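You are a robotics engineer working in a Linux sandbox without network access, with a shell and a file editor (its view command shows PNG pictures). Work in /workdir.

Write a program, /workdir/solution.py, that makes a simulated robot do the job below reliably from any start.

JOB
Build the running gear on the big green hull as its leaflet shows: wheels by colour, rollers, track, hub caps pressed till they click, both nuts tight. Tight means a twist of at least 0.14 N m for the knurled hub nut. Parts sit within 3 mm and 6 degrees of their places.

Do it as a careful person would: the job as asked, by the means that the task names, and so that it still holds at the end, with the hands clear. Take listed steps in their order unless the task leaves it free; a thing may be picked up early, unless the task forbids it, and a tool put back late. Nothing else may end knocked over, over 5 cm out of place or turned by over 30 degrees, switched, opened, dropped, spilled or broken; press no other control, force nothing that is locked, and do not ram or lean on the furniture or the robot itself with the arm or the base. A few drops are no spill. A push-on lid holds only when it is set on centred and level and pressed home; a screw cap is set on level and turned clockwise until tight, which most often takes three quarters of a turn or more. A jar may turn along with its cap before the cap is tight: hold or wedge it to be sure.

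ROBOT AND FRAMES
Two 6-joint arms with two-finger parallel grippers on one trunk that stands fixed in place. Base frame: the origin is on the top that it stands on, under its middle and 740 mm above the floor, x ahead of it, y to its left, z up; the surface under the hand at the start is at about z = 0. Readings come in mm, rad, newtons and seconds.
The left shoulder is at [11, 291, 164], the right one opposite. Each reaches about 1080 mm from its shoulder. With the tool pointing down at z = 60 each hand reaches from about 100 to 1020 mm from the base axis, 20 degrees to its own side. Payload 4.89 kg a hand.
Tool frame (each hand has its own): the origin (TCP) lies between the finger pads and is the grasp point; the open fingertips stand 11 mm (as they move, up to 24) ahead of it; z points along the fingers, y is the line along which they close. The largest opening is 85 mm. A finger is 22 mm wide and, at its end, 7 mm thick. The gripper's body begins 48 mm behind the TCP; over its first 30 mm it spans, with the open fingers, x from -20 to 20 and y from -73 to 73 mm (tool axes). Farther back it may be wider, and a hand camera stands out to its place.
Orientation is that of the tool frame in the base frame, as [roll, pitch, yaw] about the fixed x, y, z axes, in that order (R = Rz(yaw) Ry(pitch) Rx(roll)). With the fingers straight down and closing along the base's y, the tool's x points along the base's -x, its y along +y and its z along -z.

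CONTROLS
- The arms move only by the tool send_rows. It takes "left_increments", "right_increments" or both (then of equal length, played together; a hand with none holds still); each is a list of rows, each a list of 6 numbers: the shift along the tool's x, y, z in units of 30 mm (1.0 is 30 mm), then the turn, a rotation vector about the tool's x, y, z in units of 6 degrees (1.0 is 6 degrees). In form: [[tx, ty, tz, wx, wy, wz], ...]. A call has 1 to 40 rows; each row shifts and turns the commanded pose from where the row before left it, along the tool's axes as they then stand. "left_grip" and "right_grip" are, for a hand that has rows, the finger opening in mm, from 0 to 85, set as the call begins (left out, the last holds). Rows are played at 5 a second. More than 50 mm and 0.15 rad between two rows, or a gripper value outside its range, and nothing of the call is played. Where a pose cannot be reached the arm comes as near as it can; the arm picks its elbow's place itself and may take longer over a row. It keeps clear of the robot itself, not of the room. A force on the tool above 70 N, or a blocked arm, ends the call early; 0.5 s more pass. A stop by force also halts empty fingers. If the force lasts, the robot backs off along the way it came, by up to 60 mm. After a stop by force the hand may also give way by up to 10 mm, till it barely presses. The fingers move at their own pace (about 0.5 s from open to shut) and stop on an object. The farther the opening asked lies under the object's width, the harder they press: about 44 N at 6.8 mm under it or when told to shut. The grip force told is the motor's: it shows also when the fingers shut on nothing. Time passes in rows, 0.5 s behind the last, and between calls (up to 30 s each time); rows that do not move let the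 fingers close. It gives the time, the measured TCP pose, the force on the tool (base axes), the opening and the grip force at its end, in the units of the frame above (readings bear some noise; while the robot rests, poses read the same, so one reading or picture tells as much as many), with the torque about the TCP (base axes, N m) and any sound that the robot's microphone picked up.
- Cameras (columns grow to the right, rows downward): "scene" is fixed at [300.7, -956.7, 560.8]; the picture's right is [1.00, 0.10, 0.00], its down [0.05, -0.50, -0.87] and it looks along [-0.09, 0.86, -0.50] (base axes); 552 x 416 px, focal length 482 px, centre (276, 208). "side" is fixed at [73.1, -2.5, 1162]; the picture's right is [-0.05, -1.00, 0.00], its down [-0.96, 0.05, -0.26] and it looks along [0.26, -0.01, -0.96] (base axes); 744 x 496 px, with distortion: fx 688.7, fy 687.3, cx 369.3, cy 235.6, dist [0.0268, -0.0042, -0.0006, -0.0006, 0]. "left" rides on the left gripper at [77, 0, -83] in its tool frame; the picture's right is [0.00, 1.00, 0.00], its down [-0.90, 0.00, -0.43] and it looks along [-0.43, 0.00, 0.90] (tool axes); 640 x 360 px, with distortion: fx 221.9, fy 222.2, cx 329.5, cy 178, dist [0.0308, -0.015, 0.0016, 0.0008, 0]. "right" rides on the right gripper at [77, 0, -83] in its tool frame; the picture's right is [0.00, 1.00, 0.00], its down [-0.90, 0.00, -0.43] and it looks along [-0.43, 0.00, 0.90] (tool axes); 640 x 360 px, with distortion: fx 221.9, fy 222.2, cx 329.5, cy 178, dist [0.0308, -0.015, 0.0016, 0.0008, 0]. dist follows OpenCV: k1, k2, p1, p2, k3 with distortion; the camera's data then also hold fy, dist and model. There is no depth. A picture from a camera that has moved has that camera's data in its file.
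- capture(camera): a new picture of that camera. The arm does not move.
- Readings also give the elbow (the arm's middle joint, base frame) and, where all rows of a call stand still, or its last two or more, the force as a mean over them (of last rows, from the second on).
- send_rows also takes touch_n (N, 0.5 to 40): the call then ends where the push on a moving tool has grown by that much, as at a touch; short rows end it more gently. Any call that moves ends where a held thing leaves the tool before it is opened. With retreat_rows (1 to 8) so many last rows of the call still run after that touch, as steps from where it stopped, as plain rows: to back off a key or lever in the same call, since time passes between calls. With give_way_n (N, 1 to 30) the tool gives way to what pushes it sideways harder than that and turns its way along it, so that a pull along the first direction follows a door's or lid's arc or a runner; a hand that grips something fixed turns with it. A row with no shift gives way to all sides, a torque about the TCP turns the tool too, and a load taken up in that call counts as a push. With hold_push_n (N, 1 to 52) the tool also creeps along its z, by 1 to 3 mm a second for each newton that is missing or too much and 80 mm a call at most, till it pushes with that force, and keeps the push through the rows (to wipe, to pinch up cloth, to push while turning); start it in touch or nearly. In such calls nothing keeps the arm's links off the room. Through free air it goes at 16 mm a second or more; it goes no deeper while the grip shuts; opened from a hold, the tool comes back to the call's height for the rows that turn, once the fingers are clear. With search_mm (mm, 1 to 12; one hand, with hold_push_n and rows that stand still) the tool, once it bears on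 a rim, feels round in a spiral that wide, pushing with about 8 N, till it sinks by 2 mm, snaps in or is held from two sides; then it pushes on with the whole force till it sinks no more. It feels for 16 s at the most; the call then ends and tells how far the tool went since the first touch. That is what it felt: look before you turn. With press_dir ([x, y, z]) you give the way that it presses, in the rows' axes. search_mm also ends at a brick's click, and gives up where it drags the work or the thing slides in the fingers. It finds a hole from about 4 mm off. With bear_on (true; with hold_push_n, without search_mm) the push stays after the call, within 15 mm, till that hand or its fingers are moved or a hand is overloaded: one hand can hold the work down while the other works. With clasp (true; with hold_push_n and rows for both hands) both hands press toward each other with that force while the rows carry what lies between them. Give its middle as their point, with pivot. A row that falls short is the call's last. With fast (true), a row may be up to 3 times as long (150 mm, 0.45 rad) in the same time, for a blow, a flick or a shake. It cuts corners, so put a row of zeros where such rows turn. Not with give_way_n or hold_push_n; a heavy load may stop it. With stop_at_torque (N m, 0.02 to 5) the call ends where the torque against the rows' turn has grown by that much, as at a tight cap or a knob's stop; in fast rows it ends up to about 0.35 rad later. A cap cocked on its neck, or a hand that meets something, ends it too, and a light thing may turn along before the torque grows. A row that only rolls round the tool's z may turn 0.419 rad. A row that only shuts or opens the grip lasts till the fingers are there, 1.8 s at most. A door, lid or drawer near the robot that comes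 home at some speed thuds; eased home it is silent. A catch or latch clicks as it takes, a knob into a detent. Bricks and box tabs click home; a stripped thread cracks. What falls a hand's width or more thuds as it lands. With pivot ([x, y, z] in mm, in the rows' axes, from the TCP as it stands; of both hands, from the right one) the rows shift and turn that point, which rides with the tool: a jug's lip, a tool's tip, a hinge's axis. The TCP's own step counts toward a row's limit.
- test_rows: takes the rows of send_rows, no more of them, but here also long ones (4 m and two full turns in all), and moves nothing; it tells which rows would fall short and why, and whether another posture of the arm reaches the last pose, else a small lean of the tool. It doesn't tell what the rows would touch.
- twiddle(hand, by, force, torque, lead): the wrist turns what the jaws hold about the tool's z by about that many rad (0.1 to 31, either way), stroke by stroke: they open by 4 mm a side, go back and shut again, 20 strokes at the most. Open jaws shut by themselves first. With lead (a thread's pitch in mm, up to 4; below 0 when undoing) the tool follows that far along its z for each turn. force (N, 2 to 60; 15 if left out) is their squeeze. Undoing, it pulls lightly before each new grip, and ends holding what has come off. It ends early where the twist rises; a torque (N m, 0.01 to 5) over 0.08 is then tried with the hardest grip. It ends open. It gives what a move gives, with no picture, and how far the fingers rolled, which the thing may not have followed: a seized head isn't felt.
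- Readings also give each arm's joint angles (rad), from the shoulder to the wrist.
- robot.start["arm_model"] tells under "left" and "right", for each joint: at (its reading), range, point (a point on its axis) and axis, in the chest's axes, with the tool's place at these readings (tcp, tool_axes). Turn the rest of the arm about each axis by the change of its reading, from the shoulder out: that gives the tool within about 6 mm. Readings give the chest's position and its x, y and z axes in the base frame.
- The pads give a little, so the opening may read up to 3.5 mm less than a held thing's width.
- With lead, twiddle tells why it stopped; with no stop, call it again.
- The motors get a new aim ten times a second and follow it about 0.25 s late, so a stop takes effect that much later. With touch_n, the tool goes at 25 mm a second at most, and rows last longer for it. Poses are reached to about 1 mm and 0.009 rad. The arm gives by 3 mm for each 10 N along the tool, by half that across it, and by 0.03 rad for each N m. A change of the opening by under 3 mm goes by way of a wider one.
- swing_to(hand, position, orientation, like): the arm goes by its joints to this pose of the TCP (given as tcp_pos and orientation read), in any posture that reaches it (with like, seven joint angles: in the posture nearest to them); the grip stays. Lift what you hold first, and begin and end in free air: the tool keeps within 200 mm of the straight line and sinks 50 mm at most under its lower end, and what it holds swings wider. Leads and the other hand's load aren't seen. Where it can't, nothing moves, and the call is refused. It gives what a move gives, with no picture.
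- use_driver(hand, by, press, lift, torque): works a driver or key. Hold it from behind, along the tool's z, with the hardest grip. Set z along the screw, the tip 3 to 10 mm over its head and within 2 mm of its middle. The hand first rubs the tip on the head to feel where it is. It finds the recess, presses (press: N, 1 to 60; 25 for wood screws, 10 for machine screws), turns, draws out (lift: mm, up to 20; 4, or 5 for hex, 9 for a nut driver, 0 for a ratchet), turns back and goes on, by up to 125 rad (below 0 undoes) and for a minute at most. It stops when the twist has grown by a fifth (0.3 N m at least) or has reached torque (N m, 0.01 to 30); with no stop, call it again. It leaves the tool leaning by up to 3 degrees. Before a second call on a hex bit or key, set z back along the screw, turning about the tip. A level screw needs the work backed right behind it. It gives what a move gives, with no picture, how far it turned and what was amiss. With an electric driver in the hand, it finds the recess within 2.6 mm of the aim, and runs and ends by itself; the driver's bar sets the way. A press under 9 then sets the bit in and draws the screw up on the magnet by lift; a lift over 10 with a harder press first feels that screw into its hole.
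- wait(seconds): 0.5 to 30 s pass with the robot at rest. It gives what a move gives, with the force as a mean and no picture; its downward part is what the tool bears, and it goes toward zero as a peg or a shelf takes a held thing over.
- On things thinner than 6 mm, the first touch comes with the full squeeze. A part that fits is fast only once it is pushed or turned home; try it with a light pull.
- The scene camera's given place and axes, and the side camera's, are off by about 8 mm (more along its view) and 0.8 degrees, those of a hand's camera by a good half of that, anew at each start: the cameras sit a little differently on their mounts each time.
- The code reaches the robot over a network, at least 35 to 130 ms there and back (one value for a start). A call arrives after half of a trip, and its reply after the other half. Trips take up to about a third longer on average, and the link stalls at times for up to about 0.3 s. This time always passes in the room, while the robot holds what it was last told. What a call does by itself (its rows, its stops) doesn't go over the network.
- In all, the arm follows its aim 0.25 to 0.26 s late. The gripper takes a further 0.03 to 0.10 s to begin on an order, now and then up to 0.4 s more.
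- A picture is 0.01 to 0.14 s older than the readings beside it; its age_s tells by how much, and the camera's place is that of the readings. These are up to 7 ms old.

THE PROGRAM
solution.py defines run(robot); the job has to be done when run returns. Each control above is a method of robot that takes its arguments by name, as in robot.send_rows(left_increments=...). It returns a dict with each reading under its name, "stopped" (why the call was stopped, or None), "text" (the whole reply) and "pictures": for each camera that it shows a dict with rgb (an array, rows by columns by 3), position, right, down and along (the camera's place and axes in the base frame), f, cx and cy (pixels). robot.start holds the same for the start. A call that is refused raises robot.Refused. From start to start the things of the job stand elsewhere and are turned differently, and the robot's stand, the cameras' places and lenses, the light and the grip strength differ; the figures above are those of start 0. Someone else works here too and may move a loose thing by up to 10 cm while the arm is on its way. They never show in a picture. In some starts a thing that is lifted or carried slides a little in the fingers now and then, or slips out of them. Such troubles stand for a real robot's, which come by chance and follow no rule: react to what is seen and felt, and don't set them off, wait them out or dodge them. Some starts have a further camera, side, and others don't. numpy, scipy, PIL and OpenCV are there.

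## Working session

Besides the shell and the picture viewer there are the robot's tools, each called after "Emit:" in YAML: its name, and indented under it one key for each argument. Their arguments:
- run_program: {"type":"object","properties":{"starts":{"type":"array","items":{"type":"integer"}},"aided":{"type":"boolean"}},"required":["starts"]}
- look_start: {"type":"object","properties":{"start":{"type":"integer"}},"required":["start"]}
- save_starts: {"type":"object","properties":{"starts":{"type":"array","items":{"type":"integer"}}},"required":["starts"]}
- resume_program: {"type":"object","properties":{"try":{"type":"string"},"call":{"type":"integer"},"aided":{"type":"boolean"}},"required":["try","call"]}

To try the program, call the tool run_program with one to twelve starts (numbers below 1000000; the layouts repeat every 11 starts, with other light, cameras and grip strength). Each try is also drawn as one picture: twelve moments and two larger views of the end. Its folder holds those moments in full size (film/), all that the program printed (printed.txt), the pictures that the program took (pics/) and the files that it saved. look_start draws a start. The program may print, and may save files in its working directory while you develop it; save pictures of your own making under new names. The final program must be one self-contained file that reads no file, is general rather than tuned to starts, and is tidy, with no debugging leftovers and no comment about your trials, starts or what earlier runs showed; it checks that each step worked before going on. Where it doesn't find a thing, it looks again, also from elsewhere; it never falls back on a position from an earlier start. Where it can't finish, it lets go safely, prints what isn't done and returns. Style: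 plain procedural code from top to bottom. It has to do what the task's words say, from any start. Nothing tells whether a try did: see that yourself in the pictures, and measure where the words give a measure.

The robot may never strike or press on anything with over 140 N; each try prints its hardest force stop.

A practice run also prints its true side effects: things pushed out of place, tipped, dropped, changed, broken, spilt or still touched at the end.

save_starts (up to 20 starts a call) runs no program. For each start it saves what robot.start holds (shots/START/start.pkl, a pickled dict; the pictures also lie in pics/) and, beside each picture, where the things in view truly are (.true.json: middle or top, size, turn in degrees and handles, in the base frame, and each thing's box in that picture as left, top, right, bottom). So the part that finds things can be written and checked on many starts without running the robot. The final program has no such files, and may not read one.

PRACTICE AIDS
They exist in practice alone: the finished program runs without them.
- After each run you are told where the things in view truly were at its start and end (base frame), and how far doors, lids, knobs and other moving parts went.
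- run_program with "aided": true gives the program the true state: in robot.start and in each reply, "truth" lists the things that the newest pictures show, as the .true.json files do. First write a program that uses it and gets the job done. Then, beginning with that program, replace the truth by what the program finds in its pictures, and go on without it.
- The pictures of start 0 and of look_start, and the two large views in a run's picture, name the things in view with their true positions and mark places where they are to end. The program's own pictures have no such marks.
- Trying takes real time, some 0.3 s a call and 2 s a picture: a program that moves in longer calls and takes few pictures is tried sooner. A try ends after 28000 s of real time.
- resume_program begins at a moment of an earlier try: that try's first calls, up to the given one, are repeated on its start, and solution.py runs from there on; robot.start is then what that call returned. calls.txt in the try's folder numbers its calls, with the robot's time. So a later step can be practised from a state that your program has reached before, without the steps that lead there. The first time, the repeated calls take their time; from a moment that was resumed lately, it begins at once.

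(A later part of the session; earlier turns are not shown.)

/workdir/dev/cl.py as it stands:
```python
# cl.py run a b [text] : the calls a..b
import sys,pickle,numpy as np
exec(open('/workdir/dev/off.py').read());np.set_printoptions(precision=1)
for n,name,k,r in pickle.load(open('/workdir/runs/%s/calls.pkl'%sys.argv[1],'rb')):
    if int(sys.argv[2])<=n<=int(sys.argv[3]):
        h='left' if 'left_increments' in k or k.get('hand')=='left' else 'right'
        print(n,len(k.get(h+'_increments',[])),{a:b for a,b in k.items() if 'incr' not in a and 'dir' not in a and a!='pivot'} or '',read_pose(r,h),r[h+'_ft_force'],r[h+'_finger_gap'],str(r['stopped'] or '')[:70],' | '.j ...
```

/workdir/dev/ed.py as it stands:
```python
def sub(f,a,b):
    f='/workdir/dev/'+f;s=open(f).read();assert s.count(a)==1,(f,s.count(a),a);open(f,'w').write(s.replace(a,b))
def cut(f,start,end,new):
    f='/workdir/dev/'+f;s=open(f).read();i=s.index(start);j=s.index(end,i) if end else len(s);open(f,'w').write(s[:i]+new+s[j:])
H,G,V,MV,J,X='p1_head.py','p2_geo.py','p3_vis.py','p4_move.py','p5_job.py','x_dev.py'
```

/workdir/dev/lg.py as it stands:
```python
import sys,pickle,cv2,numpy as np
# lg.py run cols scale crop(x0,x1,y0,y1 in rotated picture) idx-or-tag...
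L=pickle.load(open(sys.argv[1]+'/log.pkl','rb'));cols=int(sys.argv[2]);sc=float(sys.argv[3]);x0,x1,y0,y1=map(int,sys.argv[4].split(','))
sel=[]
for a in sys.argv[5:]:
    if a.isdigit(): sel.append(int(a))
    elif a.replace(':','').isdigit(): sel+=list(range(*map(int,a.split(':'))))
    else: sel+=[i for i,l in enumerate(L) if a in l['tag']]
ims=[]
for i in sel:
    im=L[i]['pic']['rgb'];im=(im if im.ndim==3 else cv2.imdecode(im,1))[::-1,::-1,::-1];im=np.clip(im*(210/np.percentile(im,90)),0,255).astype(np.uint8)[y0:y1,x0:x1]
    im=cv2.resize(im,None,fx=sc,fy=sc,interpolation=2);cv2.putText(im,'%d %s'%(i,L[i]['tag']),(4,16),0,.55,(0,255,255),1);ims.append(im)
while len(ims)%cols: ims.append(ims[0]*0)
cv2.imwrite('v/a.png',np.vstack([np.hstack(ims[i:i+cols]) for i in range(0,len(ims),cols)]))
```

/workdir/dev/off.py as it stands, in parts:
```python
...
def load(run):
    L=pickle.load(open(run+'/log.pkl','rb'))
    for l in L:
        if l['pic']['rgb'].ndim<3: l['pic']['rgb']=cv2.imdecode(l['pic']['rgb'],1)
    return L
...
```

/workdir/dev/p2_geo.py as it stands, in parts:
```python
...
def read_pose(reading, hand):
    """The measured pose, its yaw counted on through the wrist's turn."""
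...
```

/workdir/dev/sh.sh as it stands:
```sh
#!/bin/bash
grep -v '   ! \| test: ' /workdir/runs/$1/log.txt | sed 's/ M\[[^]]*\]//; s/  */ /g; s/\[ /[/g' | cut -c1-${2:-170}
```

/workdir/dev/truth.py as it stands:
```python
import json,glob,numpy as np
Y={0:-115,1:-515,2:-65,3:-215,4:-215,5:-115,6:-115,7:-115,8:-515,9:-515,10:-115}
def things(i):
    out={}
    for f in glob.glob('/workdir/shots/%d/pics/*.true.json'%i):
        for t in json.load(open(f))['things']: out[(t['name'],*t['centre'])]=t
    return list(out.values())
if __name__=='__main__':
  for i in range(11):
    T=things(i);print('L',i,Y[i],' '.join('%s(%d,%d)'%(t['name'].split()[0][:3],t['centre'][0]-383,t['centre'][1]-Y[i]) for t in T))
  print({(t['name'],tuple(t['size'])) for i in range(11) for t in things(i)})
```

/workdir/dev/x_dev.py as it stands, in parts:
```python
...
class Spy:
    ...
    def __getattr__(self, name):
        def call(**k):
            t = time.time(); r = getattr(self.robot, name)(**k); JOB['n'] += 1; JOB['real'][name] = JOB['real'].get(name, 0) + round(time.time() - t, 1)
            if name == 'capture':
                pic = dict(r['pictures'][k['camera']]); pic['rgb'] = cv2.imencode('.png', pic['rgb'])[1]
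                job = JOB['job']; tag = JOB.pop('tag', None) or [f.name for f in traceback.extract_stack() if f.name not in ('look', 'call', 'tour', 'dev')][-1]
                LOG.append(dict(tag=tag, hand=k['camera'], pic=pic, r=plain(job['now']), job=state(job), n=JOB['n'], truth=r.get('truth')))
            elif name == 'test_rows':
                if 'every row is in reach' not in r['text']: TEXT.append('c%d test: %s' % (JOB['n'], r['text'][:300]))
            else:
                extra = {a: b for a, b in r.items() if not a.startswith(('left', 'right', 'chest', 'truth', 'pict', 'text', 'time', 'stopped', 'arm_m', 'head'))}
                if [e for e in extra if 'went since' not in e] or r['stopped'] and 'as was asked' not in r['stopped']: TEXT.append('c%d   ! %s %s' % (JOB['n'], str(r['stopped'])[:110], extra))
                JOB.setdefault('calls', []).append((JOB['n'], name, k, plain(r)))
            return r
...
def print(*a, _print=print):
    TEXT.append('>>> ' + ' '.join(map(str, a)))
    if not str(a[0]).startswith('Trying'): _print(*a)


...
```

View /workdir/runs/013_start24/film.png

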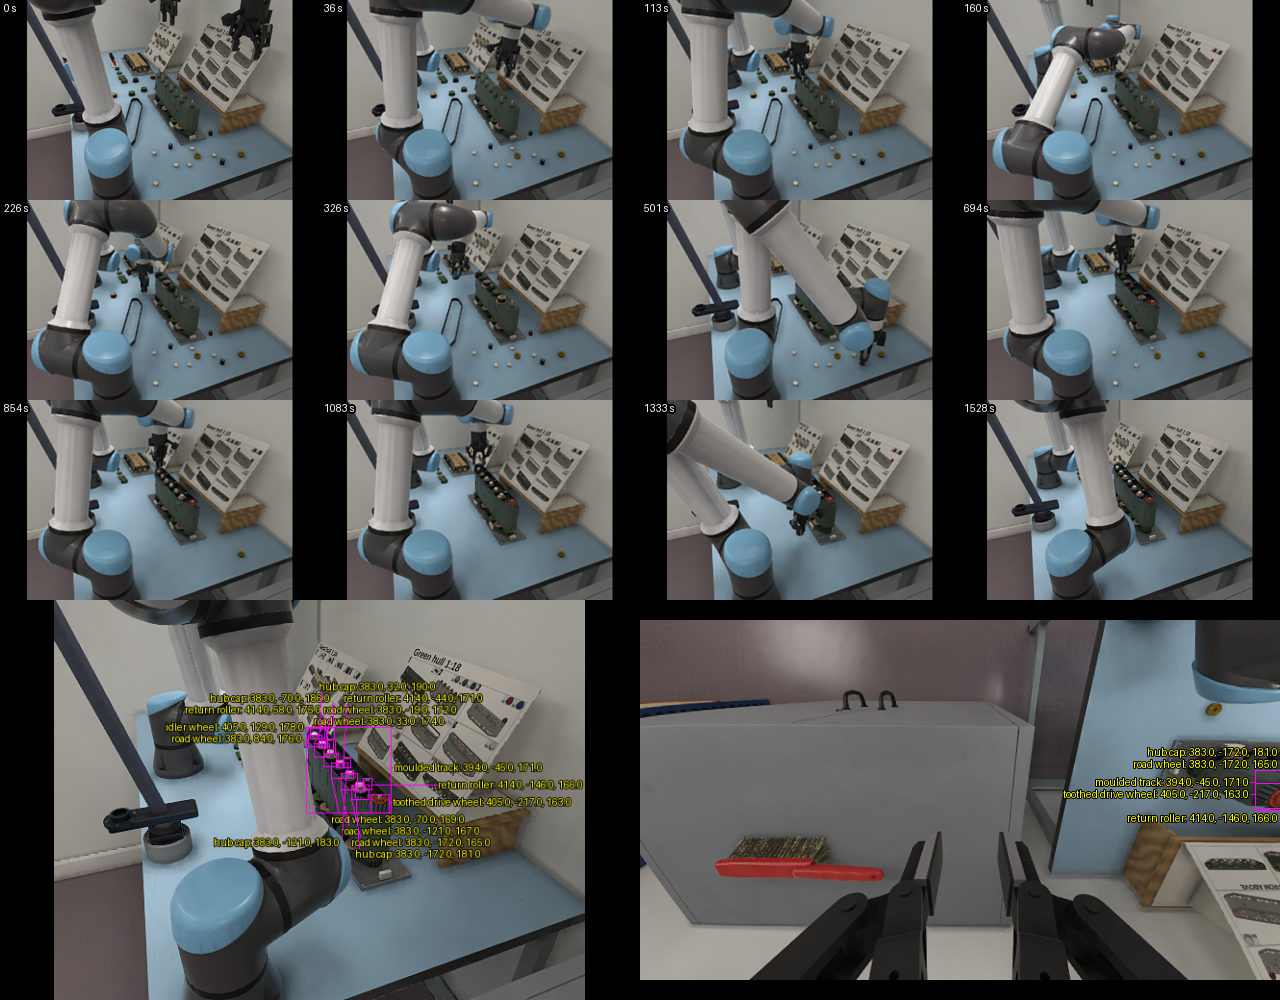

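```bash
cd /workdir; for s in 22 23 24 25 26 27 28 29 30 31 32; do echo == $s; grep -A1 '>>> Trying' runs/013_start$s/log.txt | grep -v '^--' | paste - - | sed 's/>>> Trying again: //; s/ F\[.*g\([0-9.]*\) / g\1/' | grep -v 'nut did not go on' | cut -c1-130; done; echo; dev/sh.sh 013_start25 150 | grep -B8 -A2 '17 cap done'; grep -B12 -A25 '70 N\|force' runs/013_start26/log.txt | grep -v 'push.*force=' | sed 's/ M\[[^]]*\]//; s/  */ /g' | grep -B8 -A22 ' ! .*force' | cut -c1-190
```

```text
== 22
the fingers did not close on the roller.	c330 t513 10  trouble g26.7 
there is no room to grip the roller.	c334 t516 10  trouble g44.8 
there is no room to grip the roller.	c337 t541 10  trouble g44.8 
the nut slipped out of the fingers.	c514 t805 17  trouble g0.0 thud, thud
there is no room to grip the nut.	c575 t1028 18  trouble g85.2 
there is no room to grip the nut.	c578 t1059 18  trouble g45.3 
there is no room to grip the nut.	c581 t1090 18  trouble g45.3 
== 23
the green wheel slipped out of the fingers.	c171 t227 4  trouble g0.0 thud
the hand met something on its way to the nut.	c552 t885 19  trouble g34.8 
there is no room to grip the nut.	c556 t889 19  trouble g44.8 
there is no room to grip the nut.	c559 t908 19  trouble g44.8 
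== 24
the fingers did not close on the drive wheel.	c290 t412 7  trouble g52.7 
the green hull was not found.	c663 t1166 18 nut trouble g23.7 
the green hull was not found.	c705 t1233 18 nut trouble g23.6 
== 25
the fingers did not close on the cap.	c486 t651 16  trouble g30.0 
== 26
the fingers did not close on the idler.	c265 t341 6  trouble g52.2 
the hand met something on its way to the cap.	c567 t799 17  trouble g26.6 
the hand met something on its way to the cap.	c579 t840 17  trouble g26.7 
the fingers did not close on the cap.	c595 t875 17  trouble g27.1 
== 27
== 28
== 29
== 30
the nut slipped out of the fingers.	c513 t673 18  trouble g0.0 
== 31
== 32

c514 t685 17 left F[-0.6, -0.4, 0.2] g24.2 
c514 t685 17 plan F[-0.6, -0.4, 0.2] g24.2 kind=cap at=[263.1 -371. ] ch=[0. 10. 0. 0. 0.] room=11.35 len=84 hand=r 
c529 t706 17 cap shut F[0.3, -0.1, 1.0] g16.4 kind=cap at=[262.8 -371.2] ch=[0. 10. 0. 0. 0.] room=11.35 len=84 hand=r 
c534 t711 17 cap over F[0.2, -1.1, -0.3] g16.4 dhull=[-0.2 -0.1 0. ] share=0.67 dheld=[0.1 0. 0.1 -0. 0. 0. ] met=0.92 
c535 t712 17 cap set F[0.9, -0.5, -0.1] g16.4 miss=[-0. -0.2 0.8 0. 0. -0.1] 
c536 t715 17 cap touch F[-1.4, 0.6, -1.0] g16.4 foot=176.77 
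c537 t716 17 cap push F[-3.7, 1.4, 7.8] g16.4 force=8 foot=173.27 
c538 t718 17 cap push F[-7.5, 0.7, 19.4] g16.4 force=18 foot=172.17 snap
c538 t718 17 cap done F[-7.5, 0.7, 19.4] g16.4 miss=[1.2 0.2 -0.1 0.1 0.1 -0.1] snap
c540 t721 18 left F[-0.1, -0.9, 0.2] g24.0 
c541 t721 18 plan F[-0.1, -0.9, 0.2] g24.0 kind=nut at=[507.3 -530.1] ch=[0. 0. 0. 0. -0.] room=13.05 len=60 hand=r 
c464 t637 12 cap touch F[-1.8, 1.5, 0.3] g15.9 foot=176.53 
c466 ! None {'heard': 'snap'}
c466 t640 12 cap done F[-6.5, 1.6, 18.4] g15.9 miss=[ 0.2 -0.2 -0.5 0. -0. -0.1] snap
c468 t644 13 left F[-0.1, 0.0, 0.6] g23.7 
c468 t644 13 plan F[-0.1, 0.0, 0.6] g23.7 kind=cap at=[ 348. -493.] ch=[0. 0. 0. 0. 0.] room=13.01 len=60 hand=r 
c476 t658 13 cap shut F[0.3, -0.8, 0.9] g16.0 kind=cap at=[ 347.9 -493. ] ch=[0. 0. 0. 0. 0.] room=13.01 len=60 hand=r 
c481 t664 13 cap over F[-0.3, -0.4, 1.2] g16.0 dhull=[-0.3 -0.5 0.1] share=0.61 dheld=[ 0.7 -0.1 0.2 0. -0. -0. ] met=0.61 
c482 t665 13 cap set F[-0.6, 0.6, -0.9] g16.0 miss=[ 0.1 0.2 -0.8 0.2 0. -0.1] 
c483 ! stopped in row 7 (right hand): the force on the tool changed by as much as was asked; the commanded pose now l {'heard': 'snap'}
c483 t667 13 cap touch F[-1.6, 0.9, -2.7] g16.0 foot=173.48 snap
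c483 t667 13 cap done F[-1.6, 0.9, -2.7] g16.0 miss=[-0.6 -0.4 1.2 0.2 0.1 0. ] snap
c485 t670 14 left F[-0.1, 0.3, -0.2] g24.1 
c485 t670 14 plan F[-0.1, 0.3, -0.2] g24.1 kind=cap at=[ 260. -543.1] ch=[ 0. 10. 0. 0. 0.] room=11.35 len=60 hand=r 
c496 t687 14 cap shut F[0.3, 0.6, -0.4] g16.0 kind=cap at=[ 259.2 -543.4] ch=[ 0. 10. 0. 0. 0.] room=11.35 len=60 hand=r 
c501 t694 14 cap over F[-0.4, 0.1, 0.1] g16.0 dhull=[-0. 0.3 0. ] share=0.63 dheld=[-0.9 0.1 0. -0. 0.1 0. ] met=0.65 
c506 t700 14 cap set F[-0.1, 0.2, -0.5] g16.0 miss=[ 0.3 0.2 0.3 -0.1 0.2 -0.1] 
c507 t702 14 cap touch F[-0.6, -0.8, 1.2] g16.0 foot=173.48 
c509 ! None {'heard': 'snap'}
c509 t705 14 cap done F[-5.0, -1.7, 19.7] g16.0 miss=[ 0. -0.2 0.1 -0.1 0.2 0. ] snap
c511 t708 15 left F[0.3, -0.3, 0.0] g23.9 
c511 t708 15 plan F[0.3, -0.3, 0.0] g23.9 kind=cap at=[ 277.1 -458.1] ch=[ 0. 10. 0. 0. 0.] room=11.35 len=60 hand=r 
c519 t721 15 cap shut F[-0.4, 0.7, -0.2] g16.2 kind=cap at=[ 276. -457.9] ch=[ 0. 10. 0. 0. 0.] room=11.35 len=60 hand=r 
c526 t728 15 cap over F[0.1, 0.3, -0.1] g16.2 dhull=[ 0.3 -0.3 0. ] share=0.68 dheld=[-0.8 0. -0. 0. 0. -0. ] met=0.92 
c531 t734 15 cap set F[0.1, 0.0, -0.3] g16.2 miss=[ 0.1 0. -0.4 -0.3 -0. -0.3] 
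c532 t736 15 cap touch F[-1.0, 0.7, 1.4] g16.2 foot=173.53 
c534 ! None {'heard': 'snap'}
c534 t739 15 cap done F[-5.0, 2.5, 17.6] g16.2 miss=[-0.4 -0.3 -0.4 -0.2 0.1 0.3] snap
c536 t742 16 left F[-0.1, -1.0, -0.3] g24.0 
c536 t742 16 plan F[-0.1, -1.0, -0.3] g24.0 kind=cap at=[ 119.2 -533.4] ch=[-40. 30. 0. 0. 0.] room=11.16 len=60 hand=r 
c544 t756 16 cap shut F[0.4, -0.6, 0.2] g16.1 kind=cap at=[ 120.2 -534.1] ch=[-40. 30. 0. 0. 0.] room=11.16 len=60 hand=r 
c553 t764 16 cap over F[-0.5, -0.1, 0.2] g16.1 dhull=[-0.1 -0.1 0. ] share=0.60 dheld=[ 1.2 0.3 -0.1 -0. -0.2 0. ] met=0.80 
--
c583 t843 17 plan F[-0.5, -0.2, 0.6] g44.7 kind=cap at=[ 165.4 -390.3] ch=[-167. -28. 9. -2. -0.] room=2.67 len=60 hand=r 
c585 ! None {'hardest press of base, trunk or arm so far': '79 N', 'stops so far': 2}
c588 ! None {'hardest press of base, trunk or arm so far': '79 N', 'stops so far': 2}
c589 ! None {'hardest press of base, trunk or arm so far': '79 N', 'stops so far': 2}
c590 ! None {'hardest press of base, trunk or arm so far': '79 N', 'stops so far': 2}
c591 ! None {'hardest press of base, trunk or arm so far': '79 N', 'stops so far': 2}
c592 ! None {'hardest press of base, trunk or arm so far': '79 N', 'stops so far': 2}
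c593 ! None {'hardest press of base, trunk or arm so far': '79 N', 'stops so far': 2}
c594 ! stopped in row 1 (right hand): the force on the tool passed its limit at 70 N (the readings are from after the {'hardest press of base, trunk or arm so far': '79 N', 'stops so far': '
c595 ! None {'hardest press of base, trunk or arm so far': '79 N', 'stops so far': '3, the hardest at 70 N'}
>>> Trying again: the fingers did not close on the cap.
c595 t875 17 trouble F[0.5, -0.6, -0.3] g27.1 
>>> SKIP cap
c597 ! None {'hardest press of base, trunk or arm so far': '79 N', 'stops so far': '3, the hardest at 70 N'}
c598 ! None {'hardest press of base, trunk or arm so far': '79 N', 'stops so far': '3, the hardest at 70 N'}
c599 t878 17 plan F[0.5, -0.1, 0.8] g45.4 kind=nut at=[ 457.6 -522.2] ch=[ 0. 0. 0. 0. -0.] room=13.05 len=60 hand=r 
c601 ! None {'hardest press of base, trunk or arm so far': '79 N', 'stops so far': '3, the hardest at 70 N'}
c604 ! None {'hardest press of base, trunk or arm so far': '79 N', 'stops so far': '3, the hardest at 70 N'}
c605 ! None {'hardest press of base, trunk or arm so far': '79 N', 'stops so far': '3, the hardest at 70 N'}
c606 ! None {'hardest press of base, trunk or arm so far': '79 N', 'stops so far': '3, the hardest at 70 N'}
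c607 ! None {'hardest press of base, trunk or arm so far': '79 N', 'stops so far': '3, the hardest at 70 N'}
c608 ! None {'hardest press of base, trunk or arm so far': '79 N', 'stops so far': '3, the hardest at 70 N'}
c609 ! None {'hardest press of base, trunk or arm so far': '79 N', 'stops so far': '3, the hardest at 70 N'}
c610 ! None {'hardest press of base, trunk or arm so far': '79 N', 'stops so far': '3, the hardest at 70 N'}
c610 t899 17 nut shut F[0.1, 0.6, -0.3] g24.0 kind=nut at=[ 456.8 -521.3] ch=[ 0. 0. 0. 0. -0.] room=13.05 len=60 hand=r 
c612 ! None {'hardest press of base, trunk or arm so far': '79 N', 'stops so far': '3, the hardest at 70 N'}
c617 ! None {'hardest press of base, trunk or arm so far': '79 N', 'stops so far': '3, the hardest at 70 N'}
c618 t906 17 nut over F[0.6, 0.0, -0.8] g24.0 dhull=[ 0.8 -0.1 0.2] share=0.60 dheld=[-0.2 -0.1 0.6 -0. -0.2 0. ] met=0.88 
c619 ! None {'hardest press of base, trunk or arm so far': '79 N', 'stops so far': '3, the hardest at 70 N'}
c620 ! None {'hardest press of base, trunk or arm so far': '79 N', 'stops so far': '3, the hardest at 70 N'}
c621 ! None {'hardest press of base, trunk or arm so far': '79 N', 'stops so far': '3, the hardest at 70 N'}
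c622 ! None {'hardest press of base, trunk or arm so far': '79 N', 'stops so far': '3, the hardest at 70 N'}
c623 ! None {'hardest press of base, trunk or arm so far': '79 N', 'stops so far': '3, the hardest at 70 N'}
c623 t913 17 nut set F[0.1, 0.3, -0.3] g24.0 miss=[-0.1 0.2 0. -0.2 0. 0.1] 
c624 ! stopped in row 6 (right hand): the force on the tool changed by as much as was asked; the commanded pose now l {'hardest press of base, trunk or arm so far': '79 N', 'stops so far': '
c624 t914 17 nut touch F[-1.2, 0.7, 1.1] g24.0 foot=177.82 
c625 ! None {'hardest press of base, trunk or arm so far': '79 N', 'stops so far': '3, the hardest at 70 N'}
c625 t918 17 nut turned F[-1.8, 3.6, 2.9] g24.0 foot=177.32 
c626 ! None {'hardest press of base, trunk or arm so far': '79 N', 'stops so far': '3, the hardest at 70 N'}
c626 t919 17 nut pull F[0.2, -0.7, -7.3] g24.0 foot=178.62 
c627 ! None {'hardest press of base, trunk or arm so far': '79 N', 'stops so far': '3, the hardest at 70 N'}
c629 ! None {'hardest press of base, trunk or arm so far': '79 N', 'stops so far': '3, the hardest at 70 N'}
c630 t927 17 nut over F[-0.5, 0.2, -1.5] g24.0 dhull=[-0.8 0.4 -0. ] share=0.39 dheld=[ 0.6 0.1 0.4 -0. -0.1 0. ] met=0.58 
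c631 ! None {'hardest press of base, trunk or arm so far': '79 N', 'stops so far': '3, the hardest at 70 N'}
c632 ! None {'hardest press of base, trunk or arm so far': '79 N', 'stops so far': '3, the hardest at 70 N'}
c633 ! None {'hardest press of base, trunk or arm so far': '79 N', 'stops so far': '3, the hardest at 70 N'}
c634 ! None {'hardest press of base, trunk or arm so far': '79 N', 'stops so far': '3, the hardest at 70 N'}
c635 ! None {'hardest press of base, trunk or arm so far': '79 N', 'stops so far': '3, the hardest at 70 N'}
c635 t938 17 nut set F[2.8, 1.0, 19.9] g24.0 miss=[-0.9 0.6 0.4 0.4 0.1 -0.2] 
c636 ! stopped in row 4 (right hand): the force on the tool changed by as much as was asked; the commanded pose now l {'hardest press of base, trunk or arm so far': '79 N', 'stops so far': '
c636 t939 17 nut touch F[1.9, -0.2, 1.1] g24.0 foot=184.70 
c637 ! None {'hardest press of base, trunk or arm so far': '79 N', 'stops so far': '3, the hardest at 70 N'}
c637 t943 17 nut turned F[1.4, 4.7, 4.4] g24.0 foot=184.80 
c638 ! None {'hardest press of base, trunk or arm so far': '79 N', 'stops so far': '3, the hardest at 70 N'}
c638 t944 17 nut pull F[-0.2, -0.3, -7.1] g24.0 foot=185.20 
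c639 ! None {'hardest press of base, trunk or arm so far': '79 N', 'stops so far': '3, the hardest at 70 N'}
c640 ! None {'hardest press of base, trunk or arm so far': '79 N', 'stops so far': '3, the hardest at 70 N'}
c641 ! None {'hardest press of base, trunk or arm so far': '79 N', 'stops so far': '3, the hardest at 70 N'}
c642 ! None {'hardest press of base, trunk or arm so far': '79 N', 'stops so far': '3, the hardest at 70 N'}
c643 ! None {'hardest press of base, trunk or arm so far': '79 N', 'stops so far': '3, the hardest at 70 N'}
c644 ! None {'hardest press of base, trunk or arm so far': '79 N', 'stops so far': '3, the hardest at 70 N'}
c645 ! None {'hardest press of base, trunk or arm so far': '79 N', 'stops so far': '3, the hardest at 70 N', 'fingers rolled': 15.376, 'strokes': 7}
c645 t1015 17 twiddle F[0.5, -1.0, 0.3] g35.7 z=8.07 text=None 
c646 ! the grip shut on nothing {'hardest press of base, trunk or arm so far': '79 N', 'stops so far': '3, the hardest at 70 N', 'fingers rolled': 9.25, 'strokes': 4}
c646 t1064 17 twiddle F[-0.4, -0.8, -1.1] g0.2 z=5.67 text=the grip shut on nothing 
c647 ! the jaws are shut, and hold nothing {'hardest press of base, trunk or arm so far': '79 N', 'stops so far': '3, the hardest at 70 N', 'fingers rolled': 0.0, 'strokes': 0}
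c647 t1066 17 twiddle F[0.4, -0.1, -1.3] g0.2 z=5.67 text=the jaws are shut, and hold nothing 
c648 ! the jaws are shut, and hold nothing {'hardest press of base, trunk or arm so far': '79 N', 'stops so far': '3, the hardest at 70 N', 'fingers rolled': 0.0, 'strokes': 0}
c648 t1068 17 twiddle F[0.6, -0.2, 0.2] g0.2 z=5.67 text=the jaws are shut, and hold nothing 
c649 ! None {'hardest press of base, trunk or arm so far': '79 N', 'stops so far': '3, the hardest at 70 N'}
>>> Trying again: the nut did not go on.
c649 t1069 17 trouble F[-0.3, -0.4, 0.5] g0.2 
--
c654 ! None {'hardest press of base, trunk or arm so far': '79 N', 'stops so far': '3, the hardest at 70 N'}
c656 ! None {'hardest press of base, trunk or arm so far': '79 N', 'stops so far': '3, the hardest at 70 N'}
c658 ! None {'hardest press of base, trunk or arm so far': '79 N', 'stops so far': '3, the hardest at 70 N'}
c659 ! None {'hardest press of base, trunk or arm so far': '79 N', 'stops so far': '3, the hardest at 70 N'}
c660 ! None {'hardest press of base, trunk or arm so far': '79 N', 'stops so far': '3, the hardest at 70 N'}
c660 t1085 17 nut shut F[0.2, 0.1, 0.0] g23.4 kind=nut at=[ 560.4 -493.4] ch=[ 40. -10. 0. 0. -0.] room=11.38 len=72 hand=r 
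c662 ! None {'hardest press of base, trunk or arm so far': '79 N', 'stops so far': '3, the hardest at 70 N'}
c664 ! None {'hardest press of base, trunk or arm so far': '79 N', 'stops so far': '3, the hardest at 70 N'}
c665 ! stopped in row 10 (right hand): the force on the tool changed by as much as was asked; the commanded pose now {'hardest press of base, trunk or arm so far': '79 N', 'stops so far': '3
c665 t1092 17 nut put F[1.3, 0.6, 0.2] g23.4 foot=-0.20 at=[ 282.7 -575. 0. ] 
c666 ! None {'hardest press of base, trunk or arm so far': '79 N', 'stops so far': '3, the hardest at 70 N'}
c667 ! None {'hardest press of base, trunk or arm so far': '79 N', 'stops so far': '3, the hardest at 70 N'}
c667 t1095 17 plan F[0.7, 0.6, 0.5] g31.4 kind=nut at=[ 282.7 -575. ] ch=[ 0. 0. 0. 0. -0.] room=13.05 len=60 hand=r 
c669 ! None {'hardest press of base, trunk or arm so far': '79 N', 'stops so far': '3, the hardest at 70 N'}
c672 ! None {'hardest press of base, trunk or arm so far': '79 N', 'stops so far': '3, the hardest at 70 N'}
c673 ! None {'hardest press of base, trunk or arm so far': '79 N', 'stops so far': '3, the hardest at 70 N'}
c673 t1104 17 nut shut F[-0.2, 0.1, -0.5] g23.9 kind=nut at=[ 281.1 -574.9] ch=[ 0. 0. 0. 0. -0.] room=13.05 len=60 hand=r 
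c675 ! None {'hardest press of base, trunk or arm so far': '79 N', 'stops so far': '3, the hardest at 70 N'}
c677 ! None {'hardest press of base, trunk or arm so far': '79 N', 'stops so far': '3, the hardest at 70 N'}
c678 t1112 17 nut over F[0.2, 0.6, -0.4] g23.9 dhull=[-0.5 -0.6 -0.3] share=0.61 dheld=[-0.4 -0.1 0.3 -0. -0.1 0. ] met=0.95 
c679 ! None {'hardest press of base, trunk or arm so far': '79 N', 'stops so far': '3, the hardest at 70 N'}
c680 ! None {'hardest press of base, trunk or arm so far': '79 N', 'stops so far': '3, the hardest at 70 N'}
c681 ! None {'hardest press of base, trunk or arm so far': '79 N', 'stops so far': '3, the hardest at 70 N'}
c682 ! None {'hardest press of base, trunk or arm so far': '79 N', 'stops so far': '3, the hardest at 70 N'}
c683 ! None {'hardest press of base, trunk or arm so far': '79 N', 'stops so far': '3, the hardest at 70 N'}
c683 t1118 17 nut set F[-0.3, -0.3, -0.3] g23.9 miss=[ 0.3 -0.6 -0.4 -0.1 0. 0.5] 
c684 ! stopped in row 4 (right hand): the force on the tool changed by as much as was asked; the commanded pose now l {'hardest press of base, trunk or arm so far': '79 N', 'stops so far': '
c684 t1119 17 nut touch F[-0.8, -0.4, -0.5] g23.9 foot=184.98 
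c685 ! None {'hardest press of base, trunk or arm so far': '79 N', 'stops so far': '3, the hardest at 70 N'}
c685 t1123 17 nut turned F[-1.1, 1.0, 3.2] g23.9 foot=184.38 
c686 ! None {'hardest press of base, trunk or arm so far': '79 N', 'stops so far': '3, the hardest at 70 N'}
c686 t1124 17 nut pull F[-0.6, 0.0, -0.6] g23.9 foot=187.68 
c687 ! None {'hardest press of base, trunk or arm so far': '79 N', 'stops so far': '3, the hardest at 70 N'}
c689 ! None {'hardest press of base, trunk or arm so far': '79 N', 'stops so far': '3, the hardest at 70 N'}
c690 t1132 17 nut over F[-0.1, 0.0, 0.4] g23.9 dhull=[-0.6 0. -0.4] share=0.56 dheld=[-0.1 -0. 0.2 -0. -0.1 0. ] met=0.95 
c691 ! None {'hardest press of base, trunk or arm so far': '79 N', 'stops so far': '3, the hardest at 70 N'}
c692 ! None {'hardest press of base, trunk or arm so far': '79 N', 'stops so far': '3, the hardest at 70 N'}
c693 ! None {'hardest press of base, trunk or arm so far': '79 N', 'stops so far': '3, the hardest at 70 N'}
c694 ! None {'hardest press of base, trunk or arm so far': '79 N', 'stops so far': '3, the hardest at 70 N'}
c695 ! None {'hardest press of base, trunk or arm so far': '79 N', 'stops so far': '3, the hardest at 70 N'}
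c695 t1138 17 nut set F[-1.1, 0.6, 0.0] g23.9 miss=[ 0.1 0.1 0.6 -0.4 0.3 -0.1] 
c696 ! stopped in row 4 (right hand): the force on the tool changed by as much as was asked; the commanded pose now l {'hardest press of base, trunk or arm so far': '79 N', 'stops so far': '
c696 t1140 17 nut touch F[-0.5, -0.5, 0.3] g23.9 foot=184.31 
c697 ! None {'hardest press of base, trunk or arm so far': '79 N', 'stops so far': '3, the hardest at 70 N'}
c697 t1143 17 nut turned F[1.5, 0.6, 3.9] g23.9 foot=183.91 
c698 ! None {'hardest press of base, trunk or arm so far': '79 N', 'stops so far': '3, the hardest at 70 N'}
c698 t1144 17 nut pull F[0.4, 0.3, -0.6] g23.9 foot=186.81 
c699 ! None {'hardest press of base, trunk or arm so far': '79 N', 'stops so far': '3, the hardest at 70 N'}
c701 ! None {'hardest press of base, trunk or arm so far': '79 N', 'stops so far': '3, the hardest at 70 N'}
c702 t1152 17 nut over F[0.0, 0.9, 0.1] g23.9 dhull=[0. 0. 0.2] share=0.58 dheld=[-0.1 -0. 0.1 -0. -0.1 0. ] met=0.93 
c703 ! None {'hardest press of base, trunk or arm so far': '79 N', 'stops so far': '3, the hardest at 70 N'}
c703 t1154 17 nut set F[-0.5, 0.4, 0.6] g23.9 miss=[-0.5 -0.1 -0.8 -0. -0.1 -0.2] 
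c704 ! stopped in row 4 (right hand): the force on the tool changed by as much as was asked; the commanded pose now l {'hardest press of base, trunk or arm so far': '79 N', 'stops so far': '
c704 t1155 17 nut touch F[-0.1, 0.2, -0.4] g23.9 foot=184.02 
c705 ! None {'hardest press of base, trunk or arm so far': '79 N', 'stops so far': '3, the hardest at 70 N'}
c705 t1158 17 nut turned F[-0.2, -0.1, 3.2] g23.9 foot=183.62 
c706 ! None {'hardest press of base, trunk or arm so far': '79 N', 'stops so far': '3, the hardest at 70 N'}
c706 t1160 17 nut pull F[0.6, -0.1, -1.0] g23.9 foot=186.52 
c707 ! None {'hardest press of base, trunk or arm so far': '79 N', 'stops so far': '3, the hardest at 70 N'}
>>> Trying again: the nut did not go on.
c707 t1161 17 nut trouble F[-0.9, 0.6, 0.3] g23.9 
c710 ! None {'hardest press of base, trunk or arm so far': '79 N', 'stops so far': '3, the hardest at 70 N'}
c711 ! stopped in row 10 (right hand): the force on the tool changed by as much as was asked; the commanded pose now {'hardest press of base, trunk or arm so far': '79 N', 'stops so far': '3
c711 t1172 17 nut put F[0.4, -0.2, 0.3] g23.9 foot=-0.98 at=[282.8 -35. 0. ] 
c712 ! None {'hardest press of base, trunk or arm so far': '79 N', 'stops so far': '3, the hardest at 70 N'}
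c713 ! None {'hardest press of base, trunk or arm so far': '79 N', 'stops so far': '3, the hardest at 70 N'}
c713 t1174 17 plan F[0.2, -0.7, 0.4] g31.5 kind=nut at=[282.8 -35. ] ch=[ 0. 0. 0. 0. -0.] room=13.05 len=60 hand=r 
c715 ! None {'hardest press of base, trunk or arm so far': '79 N', 'stops so far': '3, the hardest at 70 N'}
c718 ! None {'hardest press of base, trunk or arm so far': '79 N', 'stops so far': '3, the hardest at 70 N'}
c719 ! None {'hardest press of base, trunk or arm so far': '79 N', 'stops so far': '3, the hardest at 70 N'}
c719 t1185 17 nut shut F[0.7, 0.2, 0.2] g24.0 kind=nut at=[282.7 -36. ] ch=[ 0. 0. 0. 0. -0.] room=13.05 len=60 hand=r 
c721 ! None {'hardest press of base, trunk or arm so far': '79 N', 'stops so far': '3, the hardest at 70 N'}
c723 ! None {'hardest press of base, trunk or arm so far': '79 N', 'stops so far': '3, the hardest at 70 N'}
c724 t1192 17 nut over F[0.4, -0.2, 0.0] g24.0 dhull=[-0. -0.2 0. ] share=0.58 dheld=[-0.2 -0.1 0.5 0. -0.2 0. ] met=0.91 
c725 ! None {'hardest press of base, trunk or arm so far': '79 N', 'stops so far': '3, the hardest at 70 N'}
c726 ! None {'hardest press of base, trunk or arm so far': '79 N', 'stops so far': '3, the hardest at 70 N'}
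c727 ! None {'hardest press of base, trunk or arm so far': '79 N', 'stops so far': '3, the hardest at 70 N'}
c728 ! None {'hardest press of base, trunk or arm so far': '79 N', 'stops so far': '3, the hardest at 70 N'}
c729 ! None {'hardest press of base, trunk or arm so far': '79 N', 'stops so far': '3, the hardest at 70 N'}
c729 t1199 17 nut set F[-0.1, 1.0, -0.3] g24.0 miss=[ 0.4 -0.1 0.8 -0. -0.2 -0.3] 
c730 ! stopped in row 5 (right hand): the force on the tool changed by as much as was asked; the commanded pose now l {'hardest press of base, trunk or arm so far': '79 N', 'stops so far': '
c730 t1200 17 nut touch F[-0.1, 0.6, -0.1] g24.0 foot=184.01 
c731 ! None {'hardest press of base, trunk or arm so far': '79 N', 'stops so far': '3, the hardest at 70 N'}
c731 t1204 17 nut turned F[-0.2, -0.6, 3.3] g24.0 foot=183.61 
c732 ! None {'hardest press of base, trunk or arm so far': '79 N', 'stops so far': '3, the hardest at 70 N'}
c732 t1205 17 nut pull F[-0.1, 0.1, 0.0] g24.0 foot=186.51 
c733 ! None {'hardest press of base, trunk or arm so far': '79 N', 'stops so far': '3, the hardest at 70 N'}
c735 ! None {'hardest press of base, trunk or arm so far': '79 N', 'stops so far': '3, the hardest at 70 N'}
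c736 t1213 17 nut over F[-0.9, 0.4, -0.5] g24.0 dhull=[-0.2 0.1 -0.1] share=0.59 dheld=[-0.3 0. 0.3 0. -0.1 0. ] met=0.91 
c737 ! None {'hardest press of base, trunk or arm so far': '79 N', 'stops so far': '3, the hardest at 70 N'}
c738 ! None {'hardest press of base, trunk or arm so far': '79 N', 'stops so far': '3, the hardest at 70 N'}
c739 ! None {'hardest press of base, trunk or arm so far': '79 N', 'stops so far': '3, the hardest at 70 N'}
c740 ! None {'hardest press of base, trunk or arm so far': '79 N', 'stops so far': '3, the hardest at 70 N'}
c741 ! None {'hardest press of base, trunk or arm so far': '79 N', 'stops so far': '3, the hardest at 70 N'}
c741 t1219 17 nut set F[-0.5, -0.6, -0.4] g24.0 miss=[ 0.6 -0.4 -0.2 0.1 -0.2 0.2] 
c742 ! stopped in row 4 (right hand): the force on the tool changed by as much as was asked; the commanded pose now l {'hardest press of base, trunk or arm so far': '79 N', 'stops so far': '
c742 t1220 17 nut touch F[-0.6, -0.3, 0.5] g24.0 foot=183.20 
c743 ! None {'hardest press of base, trunk or arm so far': '79 N', 'stops so far': '3, the hardest at 70 N'}
c743 t1224 17 nut turned F[2.1, 0.1, 6.1] g24.0 foot=183.00 
c744 ! None {'hardest press of base, trunk or arm so far': '79 N', 'stops so far': '3, the hardest at 70 N'}
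c744 t1225 17 nut pull F[-0.7, -0.1, -0.8] g24.0 foot=185.70 
c745 ! None {'hardest press of base, trunk or arm so far': '79 N', 'stops so far': '3, the hardest at 70 N'}
c747 ! None {'hardest press of base, trunk or arm so far': '79 N', 'stops so far': '3, the hardest at 70 N'}
c748 t1233 17 nut over F[-0.4, 0.2, -0.8] g24.0 dhull=[ 0.5 -0.3 0.1] share=0.58 dheld=[-0.3 -0. 0.2 -0. -0.1 0. ] met=1.00 
c749 ! None {'hardest press of base, trunk or arm so far': '79 N', 'stops so far': '3, the hardest at 70 N'}
c749 t1234 17 nut set F[-0.5, -0.3, 0.4] g24.0 miss=[-0.4 -0.1 0.3 0.1 0. -0.1] 
c750 ! stopped in row 4 (right hand): the force on the tool changed by as much as was asked; the commanded pose now l {'hardest press of base, trunk or arm so far': '79 N', 'stops so far': '
c750 t1236 17 nut touch F[0.0, 0.1, 0.8] g24.0 foot=182.66 
c751 ! None {'hardest press of base, trunk or arm so far': '79 N', 'stops so far': '3, the hardest at 70 N'}
c751 t1239 17 nut turned F[0.5, 0.1, 3.9] g24.0 foot=182.46 
c752 ! None {'hardest press of base, trunk or arm so far': '79 N', 'stops so far': '3, the hardest at 70 N'}
c752 t1241 17 nut pull F[-0.1, -0.1, -0.5] g24.0 foot=185.76 
c753 ! None {'hardest press of base, trunk or arm so far': '79 N', 'stops so far': '3, the hardest at 70 N'}
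>>> Trying again: the nut did not go on.
c753 t1242 17 nut trouble F[0.4, 0.6, 0.0] g24.0 
>>> SKIP nut
c756 ! None {'hardest press of base, trunk or arm so far': '79 N', 'stops so far': '3, the hardest at 70 N'}
c757 ! stopped in row 10 (right hand): the force on the tool changed by as much as was asked; the commanded pose now {'hardest press of base, trunk or arm so far': '79 N', 'stops so far': '3
c757 t1252 17 nut put F[0.3, 0.3, -0.2] g24.0 foot=-0.94 at=[282.8 -35. 0. ] 
c758 ! None {'hardest press of base, trunk or arm so far': '79 N', 'stops so far': '3, the hardest at 70 N'}
c759 ! None {'hardest press of base, trunk or arm so far': '79 N', 'stops so far': '3, the hardest at 70 N'}
c759 t1255 17 plan F[-1.0, -0.5, 0.0] g31.6 kind=nut at=[282.8 -35. ] ch=[ 0. 0. 0. 0. -0.] room=13.05 len=60 hand=r 
c761 ! None {'hardest press of base, trunk or arm so far': '79 N', 'stops so far': '3, the hardest at 70 N'}
c764 ! None {'hardest press of base, trunk or arm so far': '79 N', 'stops so far': '3, the hardest at 70 N'}
c765 ! None {'hardest press of base, trunk or arm so far': '79 N', 'stops so far': '3, the hardest at 70 N'}
c766 ! None {'hardest press of base, trunk or arm so far': '79 N', 'stops so far': '3, the hardest at 70 N'}
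c767 ! None {'hardest press of base, trunk or arm so far': '79 N', 'stops so far': '3, the hardest at 70 N'}
c768 ! None {'hardest press of base, trunk or arm so far': '79 N', 'stops so far': '3, the hardest at 70 N'}
c769 ! None {'hardest press of base, trunk or arm so far': '79 N', 'stops so far': '3, the hardest at 70 N'}
c770 ! None {'hardest press of base, trunk or arm so far': '79 N', 'stops so far': '3, the hardest at 70 N'}
c771 ! None {'hardest press of base, trunk or arm so far': '79 N', 'stops so far': '3, the hardest at 70 N'}
c772 ! None {'hardest press of base, trunk or arm so far': '79 N', 'stops so far': '3, the hardest at 70 N'}
c772 t1274 17 nut shut F[0.7, 0.3, 0.6] g23.7 kind=nut at=[281.7 -35. ] ch=[ 0. 0. 0. 0. -0.] room=13.05 len=60 hand=r 
c774 ! None {'hardest press of base, trunk or arm so far': '79 N', 'stops so far': '3, the hardest at 70 N'}
c778 ! None {'hardest press of base, trunk or arm so far': '79 N', 'stops so far': '3, the hardest at 70 N'}
c779 t1282 17 nut over F[0.7, 0.2, -0.2] g23.7 dhull=[ 1.7 0.7 -0.4] share=0.52 dheld=[-0.6 -0.2 0.4 -0. -0.1 -0. ] met=0.84 
c780 ! None {'hardest press of base, trunk or arm so far': '79 N', 'stops so far': '3, the hardest at 70 N'}
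c781 ! None {'hardest press of base, trunk or arm so far': '79 N', 'stops so far': '3, the hardest at 70 N'}
c781 t1285 17 nut set F[0.2, -0.2, -0.1] g23.7 miss=[ 0.3 -0.2 0.2 0.2 0.1 0.2] 
c782 ! stopped in row 6 (right hand): the force on the tool changed by as much as was asked; the commanded pose now l {'hardest press of base, trunk or arm so far': '79 N', 'stops so far': '
c782 t1286 17 nut touch F[-0.3, -0.6, 0.9] g23.7 foot=177.71 
c783 ! None {'hardest press of base, trunk or arm so far': '79 N', 'stops so far': '3, the hardest at 70 N'}
c783 t1290 17 nut turned F[-0.8, -0.1, 2.9] g23.7 foot=177.51 
c784 ! None {'hardest press of base, trunk or arm so far': '79 N', 'stops so far': '3, the hardest at 70 N'}
c784 t1291 17 nut pull F[0.4, -0.1, -7.0] g23.7 foot=178.01 
c785 ! None {'hardest press of base, trunk or arm so far': '79 N', 'stops so far': '3, the hardest at 70 N'}
c786 ! None {'hardest press of base, trunk or arm so far': '79 N', 'stops so far': '3, the hardest at 70 N'}
c787 ! None {'hardest press of base, trunk or arm so far': '79 N', 'stops so far': '3, the hardest at 70 N'}
c788 ! None {'hardest press of base, trunk or arm so far': '79 N', 'stops so far': '3, the hardest at 70 N'}
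c789 ! None {'hardest press of base, trunk or arm so far': '79 N', 'stops so far': '3, the hardest at 70 N', 'fingers rolled': 19.373, 'strokes': 7}
c789 t1358 17 twiddle F[0.7, -0.1, 0.2] g35.7 z=-3.63 text=None 
c790 ! the twist at the wrist rose to the torque asked for {'hardest press of base, trunk or arm so far': '79 N', 'stops so far': '3, the hardest at 70 N', 'fingers rolled': 14.399, 'strokes
c790 t1420 17 twiddle F[-0.9, -0.3, 0.0] g35.7 z=-5.93 text=the twist at the wrist rose to the torque asked for 
c790 t1420 17 done F[-0.9, -0.3, 0.0] g35.7 miss=[ 1.4 -0.3 -0.8 -180.6 -0.3 -0.6] 
c791 ! None {'hardest press of base, trunk or arm so far': '79 N', 'stops so far': '3, the hardest at 70 N'}
c792 ! None {'hardest press of base, trunk or arm so far': '79 N', 'stops so far': '3, the hardest at 70 N'}
c792 t1423 18 left F[-0.3, 0.7, -0.3] g43.7 
c795 ! None {'hardest press of base, trunk or arm so far': '79 N', 'stops so far': '3, the hardest at 70 N'}
>>> Not fitted: cap, nut.
hull [ 383.7 -215.1 -0.6] bench [ 382.8 -215. -0. ]
real 3549 cpu 183 {'test_rows': 174, 'send_rows': 1758, 'capture': 220, 'twiddle': 949}
```

```bash
cd /workdir
cat > /tmp/e5.py <<'E'
exec(open('/workdir/dev/ed.py').read())
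sub(X,"'stopped', 'arm_m', 'head'))}","'stopped', 'arm_m', 'head', 'hardest', 'stops so'))}")
E
python3 /tmp/e5.py
dev/sh.sh 013_start26 130 | grep -A1 'plan.*kind=cap at=\[16'|grep -v '^--'; dev/sh.sh 012_start15 130 | grep 'plan.*kind=cap at=\[16'; python3 dev/cl.py 013_start26 562 566 | cut -c1-150;python3 dev/cl.py 013_start26 574 578 | cut -c1-150; python3 dev/cl.py 013_start26 590 594 | cut -c1-150; dev/sh.sh 013_start25 130 | grep -A5 '17 cap set' | head -0; grep -h 'cap done' runs/013*/log.txt | grep -o 'miss=\[[^]]*\]' | tr -d '[' | awk '{print $(NF-3)}' | sort -n | tr '\n' ' '
```

```text
c560 t774 17 plan F[-0.6, 0.2, -0.2] g24.1 kind=cap at=[165.4 -390.7] ch=[16. 45. 1. 2. -0.] room=4.66 len=84 hand=r 
>>> Trying again: the hand met something on its way to the cap.
c571 t802 17 plan F[1.0, 0.8, -0.2] g45.0 kind=cap at=[165.4 -389.7] ch=[-164. -45. -1. -2. -0.] room=4.96 len=60 hand=r 
>>> Trying again: the hand met something on its way to the cap.
c583 t843 17 plan F[-0.5, -0.2, 0.6] g44.7 kind=cap at=[165.4 -390.3] ch=[-167. -28. 9. -2. -0.] room=2.67 len=60 hand=r 
>>> Trying again: the fingers did not close on the cap.
c500 t722 17 plan F[-0.6, -0.7, 0.6] g23.9 kind=cap at=[165.3 -391.2] ch=[15. 39. -1. 4. -0.] room=6.19 len=84 hand=r 
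563 12 {'right_grip': 27.0} [ 212.5 -400.9  100.2   16.    44.6    0.7] [-0.5, -0.1, 0.0] 26.6  
565 4 {'touch_n': 6} [ 204.2 -395.8   80.3   16.    45.     0.7] [0.1, -0.3, -0.6] 26.6  
574 40 {'right_grip': 27.0} [ 247.7 -566.2  250.5 -134.8  -30.9   -0.5] [-0.4, -0.3, 0.6] 26.7  
575 17 {'right_grip': 27.0} [ 194.4 -385.8   85.3 -163.7  -45.6   -0.7] [-0.5, 0.0, 0.2] 26.7  
578 3  [ 195.1 -384.1   83.8 -163.6  -45.6   -0.8] [0.8, 1.0, -0.3] 26.7  
590 3  [ 170.1 -384.3   32.6 -167.2  -27.8    9.3] [-0.5, 0.4, -0.7] 27.1  
591 3  [ 170.  -384.3   31.6 -167.2  -27.8    9.3] [0.6, 0.2, 0.3] 27.1  
592 3  [ 170.  -384.3   31.6 -167.2  -27.8    9.3] [-0.3, 0.3, -0.3] 27.1  
593 3  [ 170.  -384.3   31.6 -167.2  -27.8    9.3] [0.0, 0.1, -0.2] 27.1  
594 2 {'right_grip': 0.0} [ 170.  -384.    31.7 -166.9  -27.8    8.8] [0.0, -0.7, 1.0] 12.1 stopped in row 1 (right hand): the force on the tool passe
-1.9 -0.6 -0.6 -0.5 -0.5 -0.5 -0.4 -0.4 -0.4 -0.4 -0.4 -0.4 -0.3 -0.3 -0.3 -0.3 -0.3 -0.2 -0.2 -0.2 -0.2 -0.2 -0.2 -0.2 -0.2 -0.2 -0.2 -0.2 -0.2 -0.2 -0.2 -0.2 -0.2 -0.2 -0.1 -0.1 -0.1 -0.1 -0.1 -0.1 -0. -0. -0. 0. 0. 0. 0. 0. 0. 0.1 0.1 0.1 0.1 0.1 0.2 0.2 0.2 0.2 0.2 0.2 0.2 0.3 0.4 0.7 0.9 
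```

```bash
cd /workdir && python3 - <<'E'
import pickle,numpy as np
exec(open('/workdir/dev/off.py').read());np.set_printoptions(precision=1)
C=pickle.load(open('runs/013_start26/calls.pkl','rb'))
for n,name,k,r in C:
    if n in (566,567,568,579,580,585,588,589,590): print(n,len(k.get('right_increments',[])),read_pose(r,'right'),r['right_ft_force'],np.degrees(r['right_joint angles']).round(),str(r['stopped'])[:200],[l[:200] for l in r['text'].split('\n') if 'reach' in l or 'press' in l])
E
grep -n -i 'cap' runs/013_start25/log.txt | grep -v '  ! ' | grep 'done\|touch\|push' | sed 's/ M\[[^]]*\]//; s/  */ /g' | cut -c1-110; python3 dev/lg.py runs/013_start26 2 1 0,640,0,360 trouble | head; python3 - <<'E'
import pickle
L=pickle.load(open('/workdir/runs/013_start26/log.pkl','rb'));print([(i,l['n']) for i,l in enumerate(L) if l['tag']=='trouble'])
E
```

```text
567 8 [ 183.5 -388.9   32.5   15.3   43.8   -0.3] [0.7, -0.6, 0.3] [-12.  -6.   0. 150. 103. 109. -21.] stopped in row 8 (right hand): the arm was blocked (hand on something outside); the commanded pose is now the measured one ['hardest press of base, trunk or arm so far: 79 N']
579 7 [ 182.6 -387.1   31.9 -164.2  -44.2    0.1] [1.0, -0.8, -0.3] [-11.  -6.   0. 150. 103. 109. 160.] stopped in row 7 (right hand): the arm was blocked (hand on something outside); the commanded pose is now the measured one ['hardest press of base, trunk or arm so far: 79 N']
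585 6 [ 201.1 -380.2   81.5 -167.1  -28.     8.8] [0.4, -0.7, 0.2] [ -8. -28.   0. 150.  98. 108. 161.] None ['hardest press of base, trunk or arm so far: 79 N']
588 3 [ 199.6 -379.3   81.3 -166.9  -28.     9.4] [-0.8, 0.7, 0.5] [ -7. -28.   0. 150.  98. 108. 161.] None ['hardest press of base, trunk or arm so far: 79 N']
589 7 [ 170.1 -384.3   32.6 -167.2  -27.8    9.3] [0.2, -0.3, 0.2] [-10. -28.   0. 159. 109. 109. 159.] None ['hardest press of base, trunk or arm so far: 79 N']
590 3 [ 170.1 -384.3   32.6 -167.2  -27.8    9.3] [-0.5, 0.4, -0.7] [-10. -28.   0. 159. 109. 109. 159.] None ['hardest press of base, trunk or arm so far: 79 N']
103:c400 t526 12 cap touch F[-0.7, 1.2, 0.6] g15.8 foot=178.96 
104:c401 t528 12 cap push F[-0.9, -2.9, 1.5] g15.8 force=8 foot=173.26 
106:c402 t530 12 cap push F[-5.2, -4.7, 19.4] g15.8 force=18 foot=171.86 snap
107:c402 t530 12 cap done F[-5.2, -4.7, 19.4] g15.8 miss=[-0.2 0.2 -0.4 -0.2 0.2 -0.3] snap
114:c424 t562 13 cap touch F[1.7, 0.5, -2.9] g15.9 foot=172.25 snap
115:c424 t562 13 cap done F[1.7, 0.5, -2.9] g15.9 miss=[-0.4 -0.3 -0. 0.2 0. 0.1] snap
121:c447 t596 14 cap touch F[0.5, 0.2, 1.2] g16.0 foot=173.43 
122:c448 t598 14 cap push F[0.3, -0.8, 8.0] g16.0 force=8 foot=173.13 
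124:c449 t600 14 cap push F[-2.1, -2.6, 19.3] g16.0 force=18 foot=172.23 snap
125:c449 t600 14 cap done F[-2.1, -2.6, 19.3] g16.0 miss=[-0.2 0.6 -0.1 -0.2 -0. -0.6] snap
132:c475 t635 15 cap touch F[4.5, -0.6, -2.5] g16.2 foot=173.24 snap
133:c475 t635 15 cap done F[4.5, -0.6, -2.5] g16.2 miss=[-0.8 0.1 0.9 0. 0.1 0.1] snap
142:c510 t678 16 cap touch F[-1.4, -1.2, -1.1] g15.7 foot=176.89 
143:c511 t680 16 cap push F[-4.1, -0.4, 8.9] g15.7 force=8 foot=173.19 
145:c512 t681 16 cap push F[-6.6, -5.5, 16.2] g15.7 force=18 foot=172.09 snap
146:c512 t681 16 cap done F[-6.6, -5.5, 16.2] g15.7 miss=[ 0.4 0.4 -0.2 -0.2 0.1 -0.2] snap
152:c536 t715 17 cap touch F[-1.4, 0.6, -1.0] g16.4 foot=176.77 
153:c537 t716 17 cap push F[-3.7, 1.4, 7.8] g16.4 force=8 foot=173.27 
155:c538 t718 17 cap push F[-7.5, 0.7, 19.4] g16.4 force=18 foot=172.17 snap
156:c538 t718 17 cap done F[-7.5, 0.7, 19.4] g16.4 miss=[ 1.2 0.2 -0.1 0.1 0.1 -0.1] snap
[(54, 266), (99, 568), (102, 580), (105, 596), (111, 650), (120, 708), (126, 754)]
```

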